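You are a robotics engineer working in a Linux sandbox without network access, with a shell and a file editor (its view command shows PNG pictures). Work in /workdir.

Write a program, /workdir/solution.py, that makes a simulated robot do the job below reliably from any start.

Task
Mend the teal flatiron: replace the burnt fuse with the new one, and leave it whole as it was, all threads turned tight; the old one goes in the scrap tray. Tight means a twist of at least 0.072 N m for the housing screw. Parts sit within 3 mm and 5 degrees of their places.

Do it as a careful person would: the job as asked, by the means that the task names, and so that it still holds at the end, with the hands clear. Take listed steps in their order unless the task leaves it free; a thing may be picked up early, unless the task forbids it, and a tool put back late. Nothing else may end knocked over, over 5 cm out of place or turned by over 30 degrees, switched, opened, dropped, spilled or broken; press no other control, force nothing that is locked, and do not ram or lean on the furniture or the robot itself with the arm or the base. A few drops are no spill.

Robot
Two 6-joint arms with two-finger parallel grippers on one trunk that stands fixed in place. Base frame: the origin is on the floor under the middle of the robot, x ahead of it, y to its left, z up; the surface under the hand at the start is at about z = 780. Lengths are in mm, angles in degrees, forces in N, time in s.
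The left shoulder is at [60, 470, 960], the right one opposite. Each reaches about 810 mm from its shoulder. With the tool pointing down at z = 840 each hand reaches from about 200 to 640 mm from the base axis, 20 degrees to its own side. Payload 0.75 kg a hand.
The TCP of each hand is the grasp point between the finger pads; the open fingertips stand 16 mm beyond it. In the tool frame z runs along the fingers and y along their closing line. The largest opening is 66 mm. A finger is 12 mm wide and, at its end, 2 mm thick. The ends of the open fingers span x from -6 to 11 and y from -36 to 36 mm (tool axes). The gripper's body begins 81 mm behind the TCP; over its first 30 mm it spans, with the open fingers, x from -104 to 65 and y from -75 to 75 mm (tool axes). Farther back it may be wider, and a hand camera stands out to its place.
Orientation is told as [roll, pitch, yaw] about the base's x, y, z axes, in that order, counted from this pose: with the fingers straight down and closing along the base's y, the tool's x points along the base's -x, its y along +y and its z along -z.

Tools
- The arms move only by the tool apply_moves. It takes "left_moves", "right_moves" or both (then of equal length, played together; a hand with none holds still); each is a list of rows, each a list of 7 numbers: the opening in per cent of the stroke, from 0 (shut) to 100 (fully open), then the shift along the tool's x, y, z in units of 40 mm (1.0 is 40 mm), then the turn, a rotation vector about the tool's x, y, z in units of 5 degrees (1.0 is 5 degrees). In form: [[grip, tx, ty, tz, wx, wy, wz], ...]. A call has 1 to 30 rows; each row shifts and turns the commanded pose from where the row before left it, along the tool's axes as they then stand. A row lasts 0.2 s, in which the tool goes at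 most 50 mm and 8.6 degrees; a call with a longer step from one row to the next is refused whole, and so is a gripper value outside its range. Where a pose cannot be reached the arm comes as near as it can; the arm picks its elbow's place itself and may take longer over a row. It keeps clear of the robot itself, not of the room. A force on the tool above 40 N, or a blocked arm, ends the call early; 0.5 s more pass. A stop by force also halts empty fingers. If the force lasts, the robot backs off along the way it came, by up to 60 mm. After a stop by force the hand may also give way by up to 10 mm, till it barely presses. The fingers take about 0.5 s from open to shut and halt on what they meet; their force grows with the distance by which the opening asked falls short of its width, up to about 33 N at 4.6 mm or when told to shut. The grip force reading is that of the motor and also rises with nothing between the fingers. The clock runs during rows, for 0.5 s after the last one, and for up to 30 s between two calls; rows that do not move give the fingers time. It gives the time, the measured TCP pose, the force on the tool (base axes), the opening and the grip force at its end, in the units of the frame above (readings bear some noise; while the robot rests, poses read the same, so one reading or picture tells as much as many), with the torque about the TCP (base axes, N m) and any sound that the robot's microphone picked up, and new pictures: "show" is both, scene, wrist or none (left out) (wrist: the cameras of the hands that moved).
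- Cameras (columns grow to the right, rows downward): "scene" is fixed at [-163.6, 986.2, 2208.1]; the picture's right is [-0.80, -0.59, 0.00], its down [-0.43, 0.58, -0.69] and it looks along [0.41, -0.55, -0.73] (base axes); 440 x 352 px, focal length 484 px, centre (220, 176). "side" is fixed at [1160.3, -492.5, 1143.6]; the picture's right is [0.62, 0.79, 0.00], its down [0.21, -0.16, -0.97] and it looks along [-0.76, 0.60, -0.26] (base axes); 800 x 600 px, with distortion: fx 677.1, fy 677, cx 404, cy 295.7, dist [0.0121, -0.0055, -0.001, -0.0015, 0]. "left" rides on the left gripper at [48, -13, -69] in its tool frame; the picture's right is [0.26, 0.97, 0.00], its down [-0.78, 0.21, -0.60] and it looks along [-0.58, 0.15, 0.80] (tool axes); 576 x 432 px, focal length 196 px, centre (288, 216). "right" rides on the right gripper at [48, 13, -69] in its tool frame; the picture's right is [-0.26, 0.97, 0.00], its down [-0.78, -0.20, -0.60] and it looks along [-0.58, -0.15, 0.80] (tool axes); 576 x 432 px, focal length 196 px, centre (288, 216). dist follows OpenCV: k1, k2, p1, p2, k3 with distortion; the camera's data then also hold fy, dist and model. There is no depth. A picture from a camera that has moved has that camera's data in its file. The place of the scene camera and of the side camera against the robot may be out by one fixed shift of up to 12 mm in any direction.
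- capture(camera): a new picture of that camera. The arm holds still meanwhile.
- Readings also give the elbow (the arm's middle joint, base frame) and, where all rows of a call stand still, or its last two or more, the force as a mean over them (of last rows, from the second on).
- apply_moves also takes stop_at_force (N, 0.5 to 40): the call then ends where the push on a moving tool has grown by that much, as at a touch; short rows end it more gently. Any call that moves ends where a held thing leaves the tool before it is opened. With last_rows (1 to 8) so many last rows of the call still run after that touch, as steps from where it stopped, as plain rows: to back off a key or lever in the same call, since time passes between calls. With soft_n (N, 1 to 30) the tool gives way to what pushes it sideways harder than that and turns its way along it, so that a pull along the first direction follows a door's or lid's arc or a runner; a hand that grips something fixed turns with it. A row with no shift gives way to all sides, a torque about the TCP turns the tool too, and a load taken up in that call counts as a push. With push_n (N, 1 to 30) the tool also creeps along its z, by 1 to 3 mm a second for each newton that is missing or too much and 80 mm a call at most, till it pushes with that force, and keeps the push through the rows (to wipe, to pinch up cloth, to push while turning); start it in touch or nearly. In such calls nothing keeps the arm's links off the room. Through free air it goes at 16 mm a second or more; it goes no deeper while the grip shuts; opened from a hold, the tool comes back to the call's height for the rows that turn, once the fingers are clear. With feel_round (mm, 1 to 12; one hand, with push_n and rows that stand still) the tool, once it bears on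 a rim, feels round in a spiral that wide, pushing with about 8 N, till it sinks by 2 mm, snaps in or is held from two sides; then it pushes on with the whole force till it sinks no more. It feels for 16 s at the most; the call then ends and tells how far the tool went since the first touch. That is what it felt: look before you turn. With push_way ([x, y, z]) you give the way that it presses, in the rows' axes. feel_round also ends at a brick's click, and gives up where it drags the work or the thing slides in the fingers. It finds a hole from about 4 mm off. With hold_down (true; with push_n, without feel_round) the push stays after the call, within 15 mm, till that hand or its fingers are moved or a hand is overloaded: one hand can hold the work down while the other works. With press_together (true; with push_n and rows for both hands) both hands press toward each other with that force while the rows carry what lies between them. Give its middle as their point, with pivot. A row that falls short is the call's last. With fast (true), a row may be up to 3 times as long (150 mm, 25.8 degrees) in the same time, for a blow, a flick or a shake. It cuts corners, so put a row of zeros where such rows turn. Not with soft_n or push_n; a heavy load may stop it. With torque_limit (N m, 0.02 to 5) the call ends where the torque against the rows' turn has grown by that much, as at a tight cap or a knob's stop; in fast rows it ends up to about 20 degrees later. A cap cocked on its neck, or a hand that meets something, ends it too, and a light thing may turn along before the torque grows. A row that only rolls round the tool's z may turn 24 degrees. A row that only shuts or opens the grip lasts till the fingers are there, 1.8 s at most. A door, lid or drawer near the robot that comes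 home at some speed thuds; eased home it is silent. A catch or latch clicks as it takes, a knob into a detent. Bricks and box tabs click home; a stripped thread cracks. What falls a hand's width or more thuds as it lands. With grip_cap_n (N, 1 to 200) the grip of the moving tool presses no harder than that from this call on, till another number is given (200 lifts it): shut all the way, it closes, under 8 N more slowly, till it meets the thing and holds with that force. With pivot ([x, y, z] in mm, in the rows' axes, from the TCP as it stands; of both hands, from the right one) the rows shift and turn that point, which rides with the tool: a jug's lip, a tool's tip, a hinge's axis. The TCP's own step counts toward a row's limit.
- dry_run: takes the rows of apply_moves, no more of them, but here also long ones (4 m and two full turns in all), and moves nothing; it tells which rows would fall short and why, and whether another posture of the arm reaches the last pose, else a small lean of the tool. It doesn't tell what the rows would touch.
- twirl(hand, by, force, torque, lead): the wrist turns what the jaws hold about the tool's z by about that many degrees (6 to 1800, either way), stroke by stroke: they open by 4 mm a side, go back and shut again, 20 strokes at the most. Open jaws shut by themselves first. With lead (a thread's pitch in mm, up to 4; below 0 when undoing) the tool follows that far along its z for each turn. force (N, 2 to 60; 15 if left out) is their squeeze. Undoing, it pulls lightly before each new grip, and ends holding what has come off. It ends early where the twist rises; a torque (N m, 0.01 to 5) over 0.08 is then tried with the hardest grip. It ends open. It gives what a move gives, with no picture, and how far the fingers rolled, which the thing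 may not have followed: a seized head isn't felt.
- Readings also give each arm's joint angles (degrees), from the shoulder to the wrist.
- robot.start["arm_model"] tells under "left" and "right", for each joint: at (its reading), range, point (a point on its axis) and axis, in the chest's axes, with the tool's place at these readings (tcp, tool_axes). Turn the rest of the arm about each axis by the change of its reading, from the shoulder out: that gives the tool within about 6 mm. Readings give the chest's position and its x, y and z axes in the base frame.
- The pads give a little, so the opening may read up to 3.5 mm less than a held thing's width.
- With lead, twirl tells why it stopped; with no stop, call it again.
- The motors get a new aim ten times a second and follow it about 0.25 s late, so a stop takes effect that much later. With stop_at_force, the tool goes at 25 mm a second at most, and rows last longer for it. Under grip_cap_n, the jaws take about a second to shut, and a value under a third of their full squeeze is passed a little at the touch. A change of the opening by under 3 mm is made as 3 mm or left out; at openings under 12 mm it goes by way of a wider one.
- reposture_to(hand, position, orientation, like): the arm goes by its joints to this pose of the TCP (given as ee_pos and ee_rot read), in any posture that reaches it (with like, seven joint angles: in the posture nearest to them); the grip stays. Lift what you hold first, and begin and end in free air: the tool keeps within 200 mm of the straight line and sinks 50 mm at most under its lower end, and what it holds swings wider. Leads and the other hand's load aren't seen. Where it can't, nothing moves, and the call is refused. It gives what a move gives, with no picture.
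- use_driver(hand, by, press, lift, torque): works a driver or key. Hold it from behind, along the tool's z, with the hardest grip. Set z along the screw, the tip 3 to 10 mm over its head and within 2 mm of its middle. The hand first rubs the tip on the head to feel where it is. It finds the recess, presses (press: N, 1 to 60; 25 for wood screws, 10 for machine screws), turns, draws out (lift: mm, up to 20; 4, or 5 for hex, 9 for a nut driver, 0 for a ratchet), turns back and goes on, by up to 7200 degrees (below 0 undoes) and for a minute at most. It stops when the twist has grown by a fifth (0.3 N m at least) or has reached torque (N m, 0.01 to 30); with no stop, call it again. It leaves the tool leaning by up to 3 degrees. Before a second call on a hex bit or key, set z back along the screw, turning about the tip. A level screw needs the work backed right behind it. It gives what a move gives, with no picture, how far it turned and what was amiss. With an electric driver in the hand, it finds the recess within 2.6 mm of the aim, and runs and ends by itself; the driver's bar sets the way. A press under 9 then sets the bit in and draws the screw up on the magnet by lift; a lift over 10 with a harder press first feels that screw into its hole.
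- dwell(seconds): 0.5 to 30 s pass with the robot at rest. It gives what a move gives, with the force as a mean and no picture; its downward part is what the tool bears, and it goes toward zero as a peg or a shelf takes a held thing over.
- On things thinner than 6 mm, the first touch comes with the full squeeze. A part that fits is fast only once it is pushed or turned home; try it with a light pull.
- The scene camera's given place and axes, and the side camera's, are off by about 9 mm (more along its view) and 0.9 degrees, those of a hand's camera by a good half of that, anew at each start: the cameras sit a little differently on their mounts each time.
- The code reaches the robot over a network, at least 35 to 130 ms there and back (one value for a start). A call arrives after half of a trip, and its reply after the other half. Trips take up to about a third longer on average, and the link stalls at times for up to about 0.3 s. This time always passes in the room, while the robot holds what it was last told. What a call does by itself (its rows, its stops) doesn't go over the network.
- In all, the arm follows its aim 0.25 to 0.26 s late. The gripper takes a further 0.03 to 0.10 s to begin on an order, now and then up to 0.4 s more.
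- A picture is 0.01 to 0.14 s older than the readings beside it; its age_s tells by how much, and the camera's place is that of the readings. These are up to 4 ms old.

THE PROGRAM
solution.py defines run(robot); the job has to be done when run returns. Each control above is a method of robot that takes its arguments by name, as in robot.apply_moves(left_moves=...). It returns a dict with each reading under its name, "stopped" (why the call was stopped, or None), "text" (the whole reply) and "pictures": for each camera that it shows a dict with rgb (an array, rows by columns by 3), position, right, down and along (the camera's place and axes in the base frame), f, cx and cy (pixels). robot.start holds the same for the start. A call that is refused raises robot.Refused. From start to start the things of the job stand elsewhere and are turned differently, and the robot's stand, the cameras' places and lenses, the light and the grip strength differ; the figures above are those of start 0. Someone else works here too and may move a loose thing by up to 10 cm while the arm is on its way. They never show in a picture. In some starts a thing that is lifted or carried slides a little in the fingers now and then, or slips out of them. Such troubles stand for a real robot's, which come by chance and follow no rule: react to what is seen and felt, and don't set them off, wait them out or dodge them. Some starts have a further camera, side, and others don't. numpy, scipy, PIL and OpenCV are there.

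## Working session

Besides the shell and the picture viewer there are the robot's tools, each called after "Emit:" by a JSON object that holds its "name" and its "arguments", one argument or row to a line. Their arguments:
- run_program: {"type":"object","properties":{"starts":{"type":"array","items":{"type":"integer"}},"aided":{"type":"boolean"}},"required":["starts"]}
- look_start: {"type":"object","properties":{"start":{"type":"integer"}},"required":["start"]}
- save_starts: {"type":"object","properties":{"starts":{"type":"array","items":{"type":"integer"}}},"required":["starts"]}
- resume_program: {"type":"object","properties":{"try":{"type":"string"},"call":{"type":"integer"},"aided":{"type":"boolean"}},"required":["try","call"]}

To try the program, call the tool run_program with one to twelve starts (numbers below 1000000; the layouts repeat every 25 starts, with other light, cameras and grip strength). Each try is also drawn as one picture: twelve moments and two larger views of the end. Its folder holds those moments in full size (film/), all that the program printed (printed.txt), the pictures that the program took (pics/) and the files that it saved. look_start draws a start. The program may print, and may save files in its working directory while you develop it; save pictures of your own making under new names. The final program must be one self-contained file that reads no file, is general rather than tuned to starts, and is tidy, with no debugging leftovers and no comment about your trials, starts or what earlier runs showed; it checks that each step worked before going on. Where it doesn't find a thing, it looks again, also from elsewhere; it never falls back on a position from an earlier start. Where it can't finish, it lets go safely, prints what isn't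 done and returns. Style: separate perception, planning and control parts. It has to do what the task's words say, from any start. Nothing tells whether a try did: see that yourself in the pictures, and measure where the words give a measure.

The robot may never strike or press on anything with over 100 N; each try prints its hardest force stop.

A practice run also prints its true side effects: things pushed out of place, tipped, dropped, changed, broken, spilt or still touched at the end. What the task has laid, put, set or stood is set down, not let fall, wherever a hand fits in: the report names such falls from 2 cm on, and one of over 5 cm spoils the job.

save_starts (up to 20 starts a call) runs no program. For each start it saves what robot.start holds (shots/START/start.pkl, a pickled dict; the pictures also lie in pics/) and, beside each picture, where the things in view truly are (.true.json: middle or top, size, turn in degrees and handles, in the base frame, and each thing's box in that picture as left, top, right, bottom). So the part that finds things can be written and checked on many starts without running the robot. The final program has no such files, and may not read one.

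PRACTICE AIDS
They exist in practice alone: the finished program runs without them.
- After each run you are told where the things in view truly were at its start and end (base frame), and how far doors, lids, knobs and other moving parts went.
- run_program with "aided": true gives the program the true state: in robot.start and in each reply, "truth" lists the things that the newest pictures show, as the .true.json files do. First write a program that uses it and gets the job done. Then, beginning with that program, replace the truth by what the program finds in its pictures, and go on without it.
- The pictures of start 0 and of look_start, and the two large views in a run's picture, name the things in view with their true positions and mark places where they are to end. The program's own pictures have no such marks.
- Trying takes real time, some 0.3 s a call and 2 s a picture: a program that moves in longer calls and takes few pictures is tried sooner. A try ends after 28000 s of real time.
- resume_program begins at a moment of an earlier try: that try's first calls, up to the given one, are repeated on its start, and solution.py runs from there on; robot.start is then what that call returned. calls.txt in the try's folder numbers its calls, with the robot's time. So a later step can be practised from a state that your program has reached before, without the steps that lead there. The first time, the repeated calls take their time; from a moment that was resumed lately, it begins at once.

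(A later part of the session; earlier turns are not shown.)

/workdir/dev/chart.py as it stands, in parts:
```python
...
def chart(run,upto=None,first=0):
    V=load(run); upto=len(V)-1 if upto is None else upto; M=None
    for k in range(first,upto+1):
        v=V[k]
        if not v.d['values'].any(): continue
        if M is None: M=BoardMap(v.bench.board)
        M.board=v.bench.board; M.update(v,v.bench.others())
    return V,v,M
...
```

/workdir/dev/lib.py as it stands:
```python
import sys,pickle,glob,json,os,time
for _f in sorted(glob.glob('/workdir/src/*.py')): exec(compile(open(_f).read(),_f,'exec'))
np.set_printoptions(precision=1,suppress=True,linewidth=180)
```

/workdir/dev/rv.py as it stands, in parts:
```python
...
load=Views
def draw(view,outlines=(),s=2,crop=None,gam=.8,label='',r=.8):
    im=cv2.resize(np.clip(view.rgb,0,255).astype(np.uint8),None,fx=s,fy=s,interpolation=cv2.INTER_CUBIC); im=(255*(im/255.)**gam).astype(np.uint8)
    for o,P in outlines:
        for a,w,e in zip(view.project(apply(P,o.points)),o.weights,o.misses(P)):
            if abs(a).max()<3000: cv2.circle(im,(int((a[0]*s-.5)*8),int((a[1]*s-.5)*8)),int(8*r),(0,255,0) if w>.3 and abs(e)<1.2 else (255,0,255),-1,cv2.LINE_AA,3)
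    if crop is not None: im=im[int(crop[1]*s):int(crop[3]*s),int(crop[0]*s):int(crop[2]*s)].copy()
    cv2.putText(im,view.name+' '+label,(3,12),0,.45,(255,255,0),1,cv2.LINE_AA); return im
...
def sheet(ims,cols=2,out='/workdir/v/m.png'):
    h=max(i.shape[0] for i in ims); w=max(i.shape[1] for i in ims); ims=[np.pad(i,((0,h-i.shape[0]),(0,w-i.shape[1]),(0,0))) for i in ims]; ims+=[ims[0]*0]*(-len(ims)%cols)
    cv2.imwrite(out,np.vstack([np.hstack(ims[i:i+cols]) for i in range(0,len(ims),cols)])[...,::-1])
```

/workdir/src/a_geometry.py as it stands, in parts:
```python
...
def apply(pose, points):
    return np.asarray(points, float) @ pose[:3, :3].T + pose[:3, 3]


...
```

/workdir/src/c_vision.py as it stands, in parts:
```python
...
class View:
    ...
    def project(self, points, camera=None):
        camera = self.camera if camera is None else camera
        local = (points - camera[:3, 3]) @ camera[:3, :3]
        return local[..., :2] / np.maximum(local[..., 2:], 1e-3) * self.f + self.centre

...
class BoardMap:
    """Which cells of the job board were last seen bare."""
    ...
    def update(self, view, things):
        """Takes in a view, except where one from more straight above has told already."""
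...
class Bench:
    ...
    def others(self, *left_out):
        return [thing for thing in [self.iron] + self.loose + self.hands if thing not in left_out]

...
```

```bash
cd /workdir; cat dev/trace.py; cat dev/rv.py; cat dev/chart.py; cat dev/sl2.sh; ls runs/058_start126
```

```text
# ---- development trace (not part of the final program) ----
import re, pickle, builtins, time, traceback, os, copy
np.set_printoptions(precision=1, suppress=True, linewidth=220)
_logf = open('log.txt', 'w'); _D = [0]; _J = [None]; _N = [0]; _CALLS = [0]; _T = [0.0]
def log(*a): builtins.print('%6.1f %4d' % (_T[0], _CALLS[0]), ' ' * _D[0] + ' '.join(str(x) for x in a), file=_logf, flush=True)
def _p(pose):
    return '%s y%.1f t%.1f' % (pose[:3, 3], heading(pose), np.degrees(np.arccos(min(abs(pose[2, 2]), 1))))
def _s(a):
    if isinstance(a, Arm): return a.side
    if isinstance(a, Part): return a.name
    if isinstance(a, Thing): return 'iron' if SOLEPLATE in a.shapes else 'tray' if TRAY in a.shapes else 'thing'
    if isinstance(a, Grip): return 'grip(%s lean %s w %s hd %.0f)' % (a.arm.side, a.lean, a.hold.width, heading(a.pose))
    if isinstance(a, Move): return 'move(%s -> %s)' % (_s(a.grip), _p(a.pose))
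    if isinstance(a, Stance): return 'stance(%s %s lean %s to %s sw %s)' % (a.arm.side, *a[1:])
    if isinstance(a, View): return 'v%d' % getattr(a, 'n', -1)
    if isinstance(a, np.ndarray) and a.shape == (4, 4): return _p(a)
    if isinstance(a, (list, tuple)): return '[' + ','.join(_s(x) for x in a[:4]) + ('..' if len(a) > 4 else '') + ']'
    if isinstance(a, (float, np.floating)): return '%.2f' % a
    return str(a)
def _wrap(cls, name, after=None, before=True):
    f = getattr(cls, name, None)
    if f is None: return
    def g(self, *a, **k):
        if before: log('>' + name, *map(_s, a))
        _D[0] += 1; t = time.process_time()
        try: r = f(self, *a, **k)
        finally: _D[0] -= 1
        if after:
            x = after(self, a, r); t = time.process_time() - t
            log('<' + name, x, '(cpu %.1f)' % t if t > 1.5 else '')
        return r
    setattr(cls, name, g)
def _arm(A, T=None):
    o = A.reply
    return '%s %s F%s tz %.3f gap %.1f' % (A.pose[:3, 3], '' if T is None else 'e%s' % offset(T, A.pose), A.force, np.dot(o[A.side + '_ft_torque'], A.pose[:3, 2]), A.gap)
_take = Arm.take; _SEEN = {}
def _take2(self, reply):
    _take(self, reply); _T[0] = reply['time_s']
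    x = [l for l in reply['text'].splitlines() if 'heard' in l]
    for l in reply['text'].splitlines():
        key = re.sub(r'[-0-9., \[\]]+', '#', l)[:60]; _SEEN[key] = _SEEN.get(key, 0) + 1
        if not re.match(r'(time_s|left_|right_|chest|truth|heard)', l) and _SEEN[key] < 6: log('TEXT', l[:260])
    if x or reply['stopped']: log('!!', x, (reply['stopped'] or '')[:160], 'F', self.force)
Arm.take = _take2
_CENTRES = {'skirt': (0, 0, 26), 'tank': (-15, 0, 42.5), 'housing': (-1, 0, 82), 'heel rest': (-117, 0, 64), 'soleplate': (-15, 0, 30), 'new fuse': (-72, 0, 19.5), 'burnt fuse': (-72, 0, 19.5)}
class _Counted:
    def __init__(self, robot): self._r = robot; self.start = robot.start; self.Refused = robot.Refused; self.last = None
    def __getattr__(self, n):
        f = getattr(self._r, n)
        def g(*a, **k):
            if time.time() - _W > _LIMIT: raise _Done()
            _CALLS[0] += 1; r = f(*a, **k); self.last = r; return r
        return g
_view = Arm.view
VIEWS = []
def _shapes(thing): return [next((n for n, v in globals().items() if v is s), None) or next('HEADS.' + e for e, v in HEADS.items() if v is s) for s in thing.shapes]
def _view2(self):
    v = _view(self); v.n = _N[0]; _N[0] += 1
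    truth = self.robot.last.get('truth') or []; J = _J[0]
    d = dict(side=self.side, q=self.q.copy(), gap=self.gap, values=self.calibration.values.copy(), mount=self.calibration.mount, gains=self.gains.copy(), truth=truth,
             pic={k: x for k, x in self.picture.items() if k != 'rgb'}, iron=(_shapes(J.iron), J.iron.pose.copy()), board=J.bench.board.pose.copy(),
             loose=[(t.name, _shapes(t), t.pose.copy()) for t in J.bench.loose], held=J.held and J.held.name, t=_T[0], call=_CALLS[0])
    VIEWS.append(d); pickle.dump((self.robot.start['arm_model'], VIEWS), open('views.pkl', 'wb'))
    if _SAVE_PICS: cv2.imwrite('v%03d.png' % v.n, self.picture['rgb'][..., ::-1])
    out = []
    for t in truth:
        key = next((k for k in ('soleplate', 'screw', 'needle') if k in t['name'] and 'driver' not in t['name']), None) or next((p.name for p in J.bench.loose if p.name in t['name']), None)
        if key and 'centre' in t and _LAST.get((key, round(t['centre'][1] / 60))) != (t['centre'], t.get('yaw'), t.get('tilt')):
            _LAST[key, round(t['centre'][1] / 60)] = (t['centre'], t.get('yaw'), t.get('tilt')); out.append('%s %s y%s t%s' % (key, [round(x) for x in t['centre']], t.get('yaw'), t.get('tilt')))
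    log('VIEW', v.n, self.side, '| '.join(out))
    return v
_LIMIT = 5400; _W = time.time(); _LAST = {}; _SAVE_PICS = False
Arm.view = _view2
_Sighting = Bench.sighting
def _sighting(self, thing, views, spread, pose=None, **o):
    s = _Sighting(self, thing, views, spread, pose, **o); ref = thing.pose if pose is None else pose
    if not _QUIET[0]: log('sight', _s(thing), 'q%.2f n%d' % (s.quality, s.count), 'd', np.r_[apply(s.pose, thing.middle) - apply(ref, thing.middle), offset(ref, s.pose)[3:]], 'sd', s.doubt)
    return s
Bench.sighting = _sighting; _QUIET = [0]
_seek = Bench.seek
def _seek2(self, thing, *a, **k):
    _QUIET[0] += 1
    try: r = _seek(self, thing, *a, **k)
    finally: _QUIET[0] -= 1
    log('seek', _s(thing), r, *( (thing.place, 'y%.1f' % heading(thing.pose)) if r else ())); return r
Bench.seek = _seek2
for _n in 'search pick set_down release insert stand_over turn_screw lost close_on bring draw_out stand_up'.split(): _wrap(Job, _n)
_wrap(Job, 'travel', lambda s, a, r: _s(a[0]) + ' ' + _arm(a[0], a[1]), False)
_wrap(Job, 'locate', lambda s, a, r: '%s %s %s' % (_s(a[0]), a[0].place, _p(a[0].pose)), False)
_wrap(Job, 'calibrate', lambda s, a, r: '%s %s iron %s board %s' % (a[0].side, a[0].calibration.values, _p(s.iron.pose), _p(s.bench.board.pose)))
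_wrap(Job, 'ready', lambda s, a, r: _arm(a[0].arm, a[1]), False)
_wrap(Job, 'needle_hangs', lambda s, a, r: r, False)
_wrap(Arm, 'thread', lambda s, a, r: '%s focus e%s' % (_arm(s, a[0]), -s.error(a[0], a[1])), False)
for _n in ('stands_out', 'resists'): _wrap(Job, _n, lambda s, a, r: '%s %s turned %.2f' % (a[1:], r, s.out[a[0].end]), False)
_wrap(Job, 'pick', lambda s, a, r: _arm(a[1].arm), False)
_wrap(Job, 'back_off', lambda s, a, r: _arm(a[0]), False)
for _n in ('parking', 'carry', 'stance'): _wrap(Planner, _n, lambda s, a, r: _s(r), False)
_wrap(Arm, 'settle', lambda s, a, r: _arm(s, a[0]) + (' focus e%s' % -s.error(a[0], a[4]) if len(a) > 4 else ''), False)
_wrap(Arm, 'sink', lambda s, a, r: _s(r) + ' ' + _arm(s, a[0]), False)
for _n in ('grip', 'press', 'strokes', 'shift'): _wrap(Arm, _n, lambda s, a, r: _s(a) + ' ' + _arm(s), False)
_fh = find_head
def find_head(view, place, *a):
    r = _fh(view, place, *a); log('head', r if r is None else (r - place)[:2], 'in tool', r if r is None else apply(inverse(view.tool), r)); return r
_resync = Arm.resync
def _resync2(self):
    q, c, p = self.q.copy(), self.command.copy(), self.pose; _resync(self); d = offset(p, self.pose)
    if np.abs(d).max() > 1.5 or np.abs(c - self.idle).max() > 2.5 or (c == self.command).all(): log('resync', self.side, 'lead was', c - q, 'moved', d, 'REFUSED' * bool((c == self.command).all()))
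Arm.resync = _resync2
_wrap(Job, 'weigh_up', lambda s, a, r: '%s F%s' % (offset(s._g0, s.grip.pose), s.grip.arm.force), False); _wu = Job.weigh_up
def _wu2(self): self._g0 = self.grip.pose; return _wu(self)
Job.weigh_up = _wu2
_cand = candidates
def candidates(*a, **k):
    r = _cand(*a, **k)
    if not _QUIET[0]: log('cands', ['%.2f %s' % (s, apply(p, a[1].middle)[:2].round()) for s, p in r])
    return r
MOVES = []; _play = Arm.play
def _play2(self, commands, rest=1, **o):
    q0, c0 = self.q.copy(), self.command.copy(); r = _play(self, commands, rest, **o)
    MOVES.append((_CALLS[0], self.side, q0, c0, len(commands), self.q.copy(), self.command.copy(), self.force.copy(), _AIM[0])); _AIM[0] = None
    if len(MOVES) % 20 == 0: pickle.dump(MOVES, open('moves.pkl', 'wb'))
    return r
Arm.play = _play2; _nudge = Arm.nudge; _AIM = [None]
def _nudge2(self, target, *a, **k):
    _AIM[0] = self.calibration.joints(target); return _nudge(self, target, *a, **k)
Arm.nudge = _nudge2
for _c in (Mishap, Stuck):
    def _init(self, *a): Exception.__init__(self, *a); log('**', type(self).__name__, *a)
    _c.__init__ = _init
_steps = Job.steps
class _Done(BaseException): pass
def _steps2(self):
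    def one(name, f):
        def g():
            if _UNTIL and _UNTIL in name: raise _Done()
            log('==', name, 'wall %.0f' % (time.time() - _W)); return f()
        return name, g
    return [one(*s) for s in _steps(self)]
Job.steps = _steps2; _UNTIL = None
def run(robot):
    global _W
    _W = time.time()
    job = _J[0] = Job(_Counted(robot))
    m = re.search(r'start(\d+)', os.getcwd()); job.n = int(m.group(1)) if m else int(sum(robot.start['left_ee_pos']) * 10); log('cwd', os.getcwd(), job.n)
    try: job.run()
    except _Done: pass
    except Exception: log(traceback.format_exc()); print(traceback.format_exc()[-500:])
    log('== end wall %.0f' % (time.time() - _W))
"""load the views of a run: V=load('054_start30'); V[k].bench is the belief just before that view"""
exec(open('/workdir/dev/lib.py').read())
sys.path.insert(0,'/workdir/dev')
def _shape(n): return HEADS[n[6:]] if n.startswith('HEADS.') else globals()[n]
class Views:
    def __init__(s,run):
        s.dir=glob.glob('/workdir/runs/'+run)[0] if not run.startswith('/') else run
        s.model,s.D=pickle.load(open(s.dir+'/views.pkl','rb'))
        s.files=[f for f in sorted(glob.glob(s.dir+'/pics/*.png'),key=lambda f:int(f.split('/')[-1].split('_')[0])) if not f.split('/')[-1].startswith('000')] or sorted(glob.glob(s.dir+'/v*.png'))
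    def __len__(s): return len(s.D)
    def __getitem__(s,k):
        d=s.D[k]; c=Calibration(Chain(s.model[d['side']],np.array([0,0,960.])),d['mount']); c.values=d['values']
        raw=cv2.imread(s.files[k])[...,::-1].copy(); v=View(dict(d['pic'],rgb=raw),c,d['q'],d['gap']); v.develop(d['gains']); v.raw=raw; v.name='%s v%d'%(s.dir.split('start')[-1],k); v.d=d; v.truth=d['truth']
        B=v.bench=Bench(Thing([_shape(n) for n in d['iron'][0]],d['iron'][1],'iron')); B.board.pose=d['board']; B.loose=[Thing([_shape(n) for n in sh],p,nm) for nm,sh,p in d['loose']]
        v.balance(B.board,B.others()); return v
    def true(s,k,name): return [t for t in s.D[k]['truth'] if name in t['name']]
load=Views
def draw(view,outlines=(),s=2,crop=None,gam=.8,label='',r=.8):
    im=cv2.resize(np.clip(view.rgb,0,255).astype(np.uint8),None,fx=s,fy=s,interpolation=cv2.INTER_CUBIC); im=(255*(im/255.)**gam).astype(np.uint8)
    for o,P in outlines:
        for a,w,e in zip(view.project(apply(P,o.points)),o.weights,o.misses(P)):
            if abs(a).max()<3000: cv2.circle(im,(int((a[0]*s-.5)*8),int((a[1]*s-.5)*8)),int(8*r),(0,255,0) if w>.3 and abs(e)<1.2 else (255,0,255),-1,cv2.LINE_AA,3)
    if crop is not None: im=im[int(crop[1]*s):int(crop[3]*s),int(crop[0]*s):int(crop[2]*s)].copy()
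    cv2.putText(im,view.name+' '+label,(3,12),0,.45,(255,255,0),1,cv2.LINE_AA); return im
def show(v,thing=None,spread=Bench.LYING,**k):
    thing=thing or v.bench.iron; S=v.bench.sighting(thing,[v],spread)
    return draw(v,[(S.outlines[0],S.pose)],label='q%.2f n%d'%(S.quality,S.count),**k)
def around(v,p,w=60,h=45):
    u=np.clip(v.project(np.array(p,float)),(w,h),v.size-(w,h)).astype(int); return (u[0]-w,u[1]-h,u[0]+w,u[1]+h)
def sheet(ims,cols=2,out='/workdir/v/m.png'):
    h=max(i.shape[0] for i in ims); w=max(i.shape[1] for i in ims); ims=[np.pad(i,((0,h-i.shape[0]),(0,w-i.shape[1]),(0,0))) for i in ims]; ims+=[ims[0]*0]*(-len(ims)%cols)
    cv2.imwrite(out,np.vstack([np.hstack(ims[i:i+cols]) for i in range(0,len(ims),cols)])[...,::-1])
"""board map of a run up to a view: chart(run,k)"""
exec(open('/workdir/dev/rv.py').read())
def chart(run,upto=None,first=0):
    V=load(run); upto=len(V)-1 if upto is None else upto; M=None
    for k in range(first,upto+1):
        v=V[k]
        if not v.d['values'].any(): continue
        if M is None: M=BoardMap(v.bench.board)
        M.board=v.bench.board; M.update(v,v.bench.others())
    return V,v,M
def drawchart(v,M,label='',extra=()):
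    s=5; im=np.where(M.bare[...,None],np.uint8([200,190,160]),np.uint8([70,70,70])); im=np.kron(im,np.ones((s,s,1),np.uint8)); im=np.ascontiguousarray(im.transpose(1,0,2))
    B=inverse(M.board.pose); o=M.cells[0,0]
    def poly(P,c):
        P=apply(B,P)[:,:2]; P=P[ConvexHull(P).vertices]; cv2.polylines(im,[((P-o[:2])/M.CELL*s+s/2).astype(np.int32)],True,c,1,cv2.LINE_AA)
    for t in v.bench.others()+list(extra): poly(apply(t.pose,t.corners),(255,0,0))
    seen={}
    for d in V_.D:
        for t in d['truth']:
            if t['name'] in('cross screwdriver',): seen[t['name']]=t
    for t in seen.values(): poly(apply(frame(t['centre'],turn([0,0,t['yaw']])),box((-102,102),17,(0,1))),(0,0,255))
    im=im[::-1].copy(); cv2.putText(im,label,(3,12),0,.5,(255,255,0),1); return im
if __name__=='__main__':
    ims=[]
    for a in sys.argv[1:]:
        run,_,k=a.partition(':'); V_,v,M=chart(run,int(k) if k else None); ims.append(drawchart(v,M,a))
    sheet(ims,2)
#!/bin/bash
# sl2.sh run t0 t1 [width]
awk -v a=$2 -v b=$3 '$1>=a && $1<=b' /workdir/runs/$1/log.txt | grep -v -e '<settle' -e '<sink' -e '<travel' -e '<grip' -e TEXT -e 'sight iron' -e resync -e '<locate' -e '<back_off'| sed -e 's/needle[^|]*|//; s/  */ /g; s/ sd .*//; s/; the commanded pose is now the measured one//; s/soleplate/sp/; s/ t0\b//g; s/\.0\b//g; s/<strokes/S/; s/,13.50//; s/stopped in //; s/(.* hand): //; s/ tz [-0-9.]*//' | cut -c1-${4:-150}
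calls.txt
film
film.png
log.txt
moves.pkl
pics
printed.txt
solution.py
views.pkl
```

```bash
cd /workdir; grep -E "^(.*)(==|\*\*|!!)" runs/058_start126/log.txt | cut -c1-220 | tail -40; echo; grep -E "^(.*)(==|\*\*|!!)" runs/058_start128/log.txt | cut -c1-220 | tail -30
```

```text
   0.0    0 == find the iron, the new fuse and the scrap tray wall 0
 184.5   75 == take the heel rest off wall 265
 233.9  105     !! ['heard: pop']  F [ 1.4  1.6 -0.5]
 267.1  129 == free the needle wall 430
 297.9  151   !! ['heard: pop']  F [ 0.7 -0.7 -0.4]
 312.1  161 == undo the nose screw wall 517
 569.0  268  ** Mishap the fingers do not get the nose screw
 569.0  268 == undo the nose screw wall 920
 621.0  315 == undo the rear screw wall 987
 880.3  415 == take the housing off wall 1477
 920.8  438    ** Caught the housing does not come free
 920.8  438 == take the housing off wall 1539
1180.4  582 == take the tank off wall 1960
1232.6  619 == take the skirt off wall 2032
1263.0  635 ** Mishap no room for the skirt
1263.0  635 == take the skirt off wall 2056
1291.4  651 ** Mishap no room for the skirt
1291.4  651 == take the skirt off wall 2076
1319.8  667 ** Mishap no room for the skirt
1319.8  667 == take the skirt off wall 2097
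1348.5  683 ** Mishap no room for the skirt
1348.5  683 == take the skirt off wall 2118
1377.1  699 ** Mishap no room for the skirt
1377.1  699 ** Stuck no room for the skirt
1382.4  701 == end wall 2142

   0.0    0 == find the iron, the new fuse and the scrap tray wall 0
 205.8   91 == take the heel rest off wall 296
 267.4  119    !! ['heard: pop']  F [-6.7 -7.5 -1. ]
 300.1  142 == free the needle wall 497
 335.6  166 !! ['heard: pop']  F [ 0.1  0.9 -3.3]
 349.8  175 == undo the nose screw wall 591
 615.6  277 == undo the rear screw wall 1011
 698.2  336   !! [] stopped in row 14 (right hand): the held thing left the tool; the commanded pose is now the measured one F [-0.7 -0.5 -0.2]
 778.3  356   !! [] stopped in row 24 (right hand): the held thing left the tool; the commanded pose is now the measured one F [2.9 2.3 2. ]
 920.4  409 == take the housing off wall 1632
 995.5  444 == take the tank off wall 1755
1053.9  481 == take the skirt off wall 1837
1088.5  497 ** Mishap no room for the skirt
1088.5  497 == take the skirt off wall 1870
1117.7  510 ** Mishap no room for the skirt
1117.7  510 == take the skirt off wall 1897
1146.9  523 ** Mishap no room for the skirt
1146.9  523 == take the skirt off wall 1924
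1176.2  536 ** Mishap no room for the skirt
1176.2  536 == take the skirt off wall 1952
1205.4  549 ** Mishap no room for the skirt
1205.4  549 ** Stuck no room for the skirt
1210.8  551 == end wall 1985
```

```bash
cd /workdir; grep -E "parking|<locate" runs/058_start126/log.txt | cut -c1-200 | tail -30; echo; grep -E "parking|<locate" runs/058_start128/log.txt | cut -c1-200 | tail -24; python3 dev/chart.py 058_start126 058_start128 058_start125 058_start127
```

```text
 222.9   94    <locate iron [403.9 -26.5 855.7] [403.8 -18.9 789. ] y89.8 t0.2 
 267.1  129  <locate heel rest [ 411.  -228.6  830.3] [ 527.7 -230.3  768.4] y-0.9 t0.2 
 275.0  132 <locate iron [403.9 -27.4 855.4] [403.8 -19.6 788.7] y89.7 t0.2 
 289.3  142  <locate iron [404.3 -26.5 855.8] [404.  -18.6 789.1] y89.8 t0.2 
 320.4  165  <locate iron [404.5 -26.  855.8] [404.5 -18.4 789.1] y89.9 t0.1 
 572.1  271  <locate iron [406.5 -26.8 855.8] [406.4 -19.2 789.1] y89.0 t0.2 
 633.4  320  <locate iron [406.4 -26.9 855.2] [406.2 -19.3 788.5] y89.2 t0.2 
 880.3  415 <parking move(grip(left lean 20 w 29.5 hd -0) -> [412.1 310.7 759.4] y-0.1 t0.0) (cpu 2.9)
 892.9  420 <parking move(grip(left lean 20 w 29.5 hd -0) -> [352.  220.7 759.4] y-90.1 t0.0) (cpu 6.5)
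 905.0  423    <locate iron [404.1 -25.2 856. ] [403.6 -17.5 789.3] y92.0 t0.2 
 933.8  443  <locate iron [403.8 -26.  855.5] [403.2 -18.4 788.7] y91.7 t0.3 
1044.8  508  <locate iron [404.1 -25.9 856. ] [403.7 -18.4 789.3] y91.9 t0.2 
1118.7  544 <parking move(grip(left lean 20 w 29.5 hd -0) -> [352.  220.7 759.4] y-90.1 t0.0) (cpu 7.2)
1132.2  547 <parking move(grip(left lean 20 w 29.5 hd -0) -> [352.  250.7 759.4] y-90.1 t0.0) (cpu 3.6)
1141.4  550    <locate iron [405.4 -24.7 856.1] [405.1 -17.  789.4] y90.9 t0.2 
1180.4  582  <locate housing [352.5 250.4 834.2] [352.2 250.4 759.5] y-90.3 t0.2 
1180.4  582 <parking move(grip(left lean 8 w 32.5 hd -0) -> [510.4 297.3 759.1] y149.9 t0.0) 
1188.6  585 <parking move(grip(left lean 8 w 32.5 hd -0) -> [485.1 102.2 759.1] y119.9 t0.0) (cpu 4.7)
1199.4  588    <locate iron [403.4 -20.5 817.9] [403.4 -12.8 788.7] y90.4 t0.1 
1232.6  619  <locate tank [493.5  89.6 802.3] [486.7 100.9 759.3] y120.1 t0.3 
1232.6  619 <parking move(grip(left lean 14 w 27.3 hd -0) -> [562.  221.3 782.7] y-90.1 t0.0) 
1237.7  622 <parking None 
1263.0  635 <parking move(grip(left lean 14 w 27.3 hd -0) -> [562.  241.3 782.7] y-90.1 t0.0) 
1266.5  638 <parking None 
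1291.4  651 <parking move(grip(left lean 14 w 27.3 hd -0) -> [562.  241.3 782.7] y-90.1 t0.0) 
1295.0  654 <parking None 
1319.8  667 <parking move(grip(left lean 14 w 27.3 hd -0) -> [562.  241.3 782.7] y-90.1 t0.0) 
1323.6  670 <parking None 
1348.5  683 <parking move(grip(left lean 14 w 27.3 hd -0) -> [562.  241.3 782.7] y-90.1 t0.0) 
1352.3  686 <parking None 

 205.8   91 <parking move(grip(right lean 0 w 13.5 hd -90) -> [ 490.2 -150.   771.3] y91.2 t0.0) (cpu 10.2)
 220.1   94 <parking move(grip(right lean 0 w 13.5 hd -90) -> [ 490.2 -150.   771.3] y91.2 t0.0) (cpu 8.6)
 240.3   99   <locate iron [467.8  86.3 857.1] [467.5  94.  790.4] y91.4 t0.1 
 257.1  110    <locate iron [468.2  85.7 856.7] [467.8  93.4 790. ] y91.2 t0.2 
 300.1  142  <locate heel rest [ 493.5 -266.3  832.2] [ 490.4 -149.3  770.7] y91.5 t0.1 
 310.6  146 <locate iron [467.5  85.5 856.7] [467.2  93.3 790. ] y90.9 t0.2 
 324.6  156  <locate iron [467.4  86.3 856.9] [467.1  94.  790.2] y91.0 t0.2 
 358.2  179  <locate iron [467.6  86.7 856.8] [467.5  94.2 790. ] y90.9 t0.3 
 628.5  282  <locate iron [469.9  86.  856.7] [469.7  93.6 790. ] y90.5 t0.2 
 920.4  409 <parking move(grip(left lean 8 w 29.5 hd -0) -> [538.3 424.2 760.6] y-178.8 t0.0) (cpu 7.2)
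 941.0  414 <parking move(grip(left lean 8 w 29.5 hd -0) -> [429.6 362.  760.6] y91.2 t0.0) (cpu 15.1)
 961.4  417    <locate iron [469.5  87.1 857.7] [469.   94.6 791. ] y91.8 t0.3 
 995.5  444  <locate housing [430.6 361.2 836.3] [430.4 361.1 761.6] y90.9 t0.2 
 995.5  444 <parking move(grip(left lean 0 w 32.5 hd -0) -> [575.3 405.  760.3] y-178.8 t0.0) (cpu 5.6)
1005.9  447 <parking move(grip(left lean 0 w 32.5 hd -0) -> [604.1 222.2 760.3] y31.2 t0.0) (cpu 6.9)
1018.0  450    <locate iron [467.4  86.2 819. ] [467.2  94.  789.9] y91.5 t0.1 
1053.9  481  <locate tank [593.1 214.9 803.3] [604.2 222.1 760.3] y31.9 t0.4 
1053.9  481 <parking move(grip(left lean 0 w 27.3 hd 180) -> [570.2 355.5 783.9] y-118.8 t0.0) 
1060.4  484 <parking None 
1088.5  497 <parking None 
1117.7  510 <parking None 
1146.9  523 <parking None 
1176.2  536 <parking None 
```

View /workdir/v/m.png

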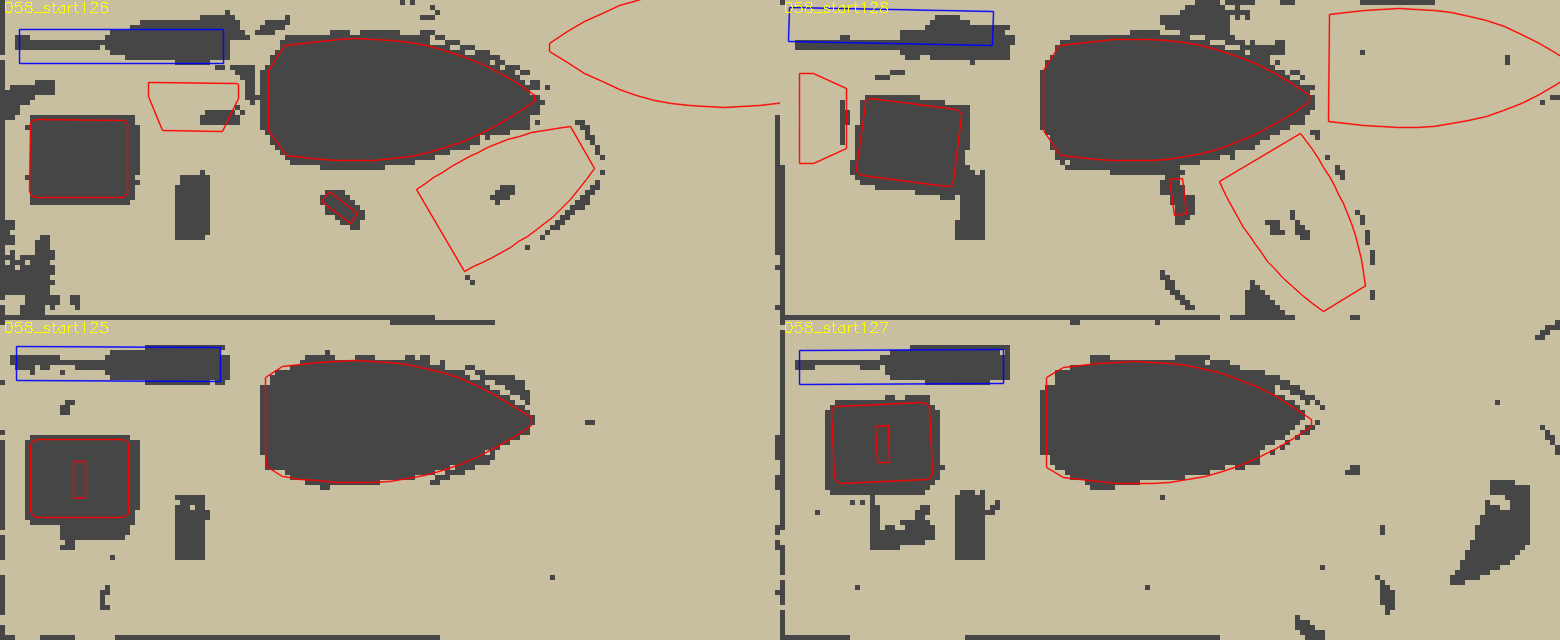

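```bash
cd /workdir; grep -n -E "VIEW|parking|==" runs/058_start126/log.txt | awk '$2>1170 && $2<1270' | cut -c1-100; grep -n -E "VIEW|parking|==" runs/058_start128/log.txt | awk '$2>1040 && $2<1090' | cut -c1-100
```

```text
(no output)
```

```bash
cd /workdir; grep -E "VIEW|parking|==" runs/058_start126/log.txt | awk '$1>1170 && $1<1270' | cut -c1-100; grep -E "VIEW|parking|==" runs/058_start128/log.txt | awk '$1>1040 && $1<1090' | cut -c1-100
```

```text
1180.4  582   VIEW 72 left housing [352, 252, 845] y-90.0 t0| screw [352, 361, 821] y-88.0 t0| screw
1180.4  582 == take the tank off wall 1960
1180.4  582 <parking move(grip(left lean 8 w 32.5 hd -0) -> [510.4 297.3 759.1] y149.9 t0.0) 
1188.6  585 VIEW 73 left 
1188.6  585 <parking move(grip(left lean 8 w 32.5 hd -0) -> [485.1 102.2 759.1] y119.9 t0.0) (cpu 4.
1199.4  588     VIEW 74 left 
1201.7  591    VIEW 75 left 
1220.3  607   VIEW 76 left tank [491, 93, 852] y122.0 t1
1232.6  619   VIEW 77 left tank [494, 91, 807] y120.0 t0
1232.6  619 == take the skirt off wall 2032
1232.6  619 <parking move(grip(left lean 14 w 27.3 hd -0) -> [562.  221.3 782.7] y-90.1 t0.0) 
1237.7  622 VIEW 78 left 
1237.7  622 <parking None 
1248.5  627 VIEW 79 right 
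1252.1  630 VIEW 80 right 
1263.0  635 VIEW 81 left 
1263.0  635 == take the skirt off wall 2056
1263.0  635 <parking move(grip(left lean 14 w 27.3 hd -0) -> [562.  241.3 782.7] y-90.1 t0.0) 
1266.5  638 VIEW 82 left 
1266.5  638 <parking None 
1053.9  481   VIEW 66 left tank [583, 201, 807] y31.0 t0
1053.9  481 == take the skirt off wall 1837
1053.9  481 <parking move(grip(left lean 0 w 27.3 hd 180) -> [570.2 355.5 783.9] y-118.8 t0.0) 
1060.4  484 VIEW 67 left 
1060.4  484 <parking None 
1072.5  489 VIEW 68 right 
1084.7  494 VIEW 69 left 
1088.5  497 VIEW 70 left 
1088.5  497 == take the skirt off wall 1870
1088.5  497 <parking None 
```

```bash
cd /workdir; cat > dev/tmp.py <<'E'
exec(open('/workdir/dev/chart.py').read().split("if __name__")[0])
ims=[]
for run,k in (('058_start126',78),('058_start128',67)):
    V=load(run); v=V[k]; M=BoardMap(v.bench.board); M.update(v,v.bench.others())
    im=draw(v,s=1.5)
    P=apply(M.board.pose,M.cells[(~M.bare)&(M.steepness>0)])
    for u in v.project(P): cv2.circle(im,(int(u[0]*1.5),int(u[1]*1.5)),1,(255,0,255),-1)
    ims+=[draw(v,s=1.5),im]
sheet(ims,2)
E
python3 dev/tmp.py
```

```text
(no output)
```

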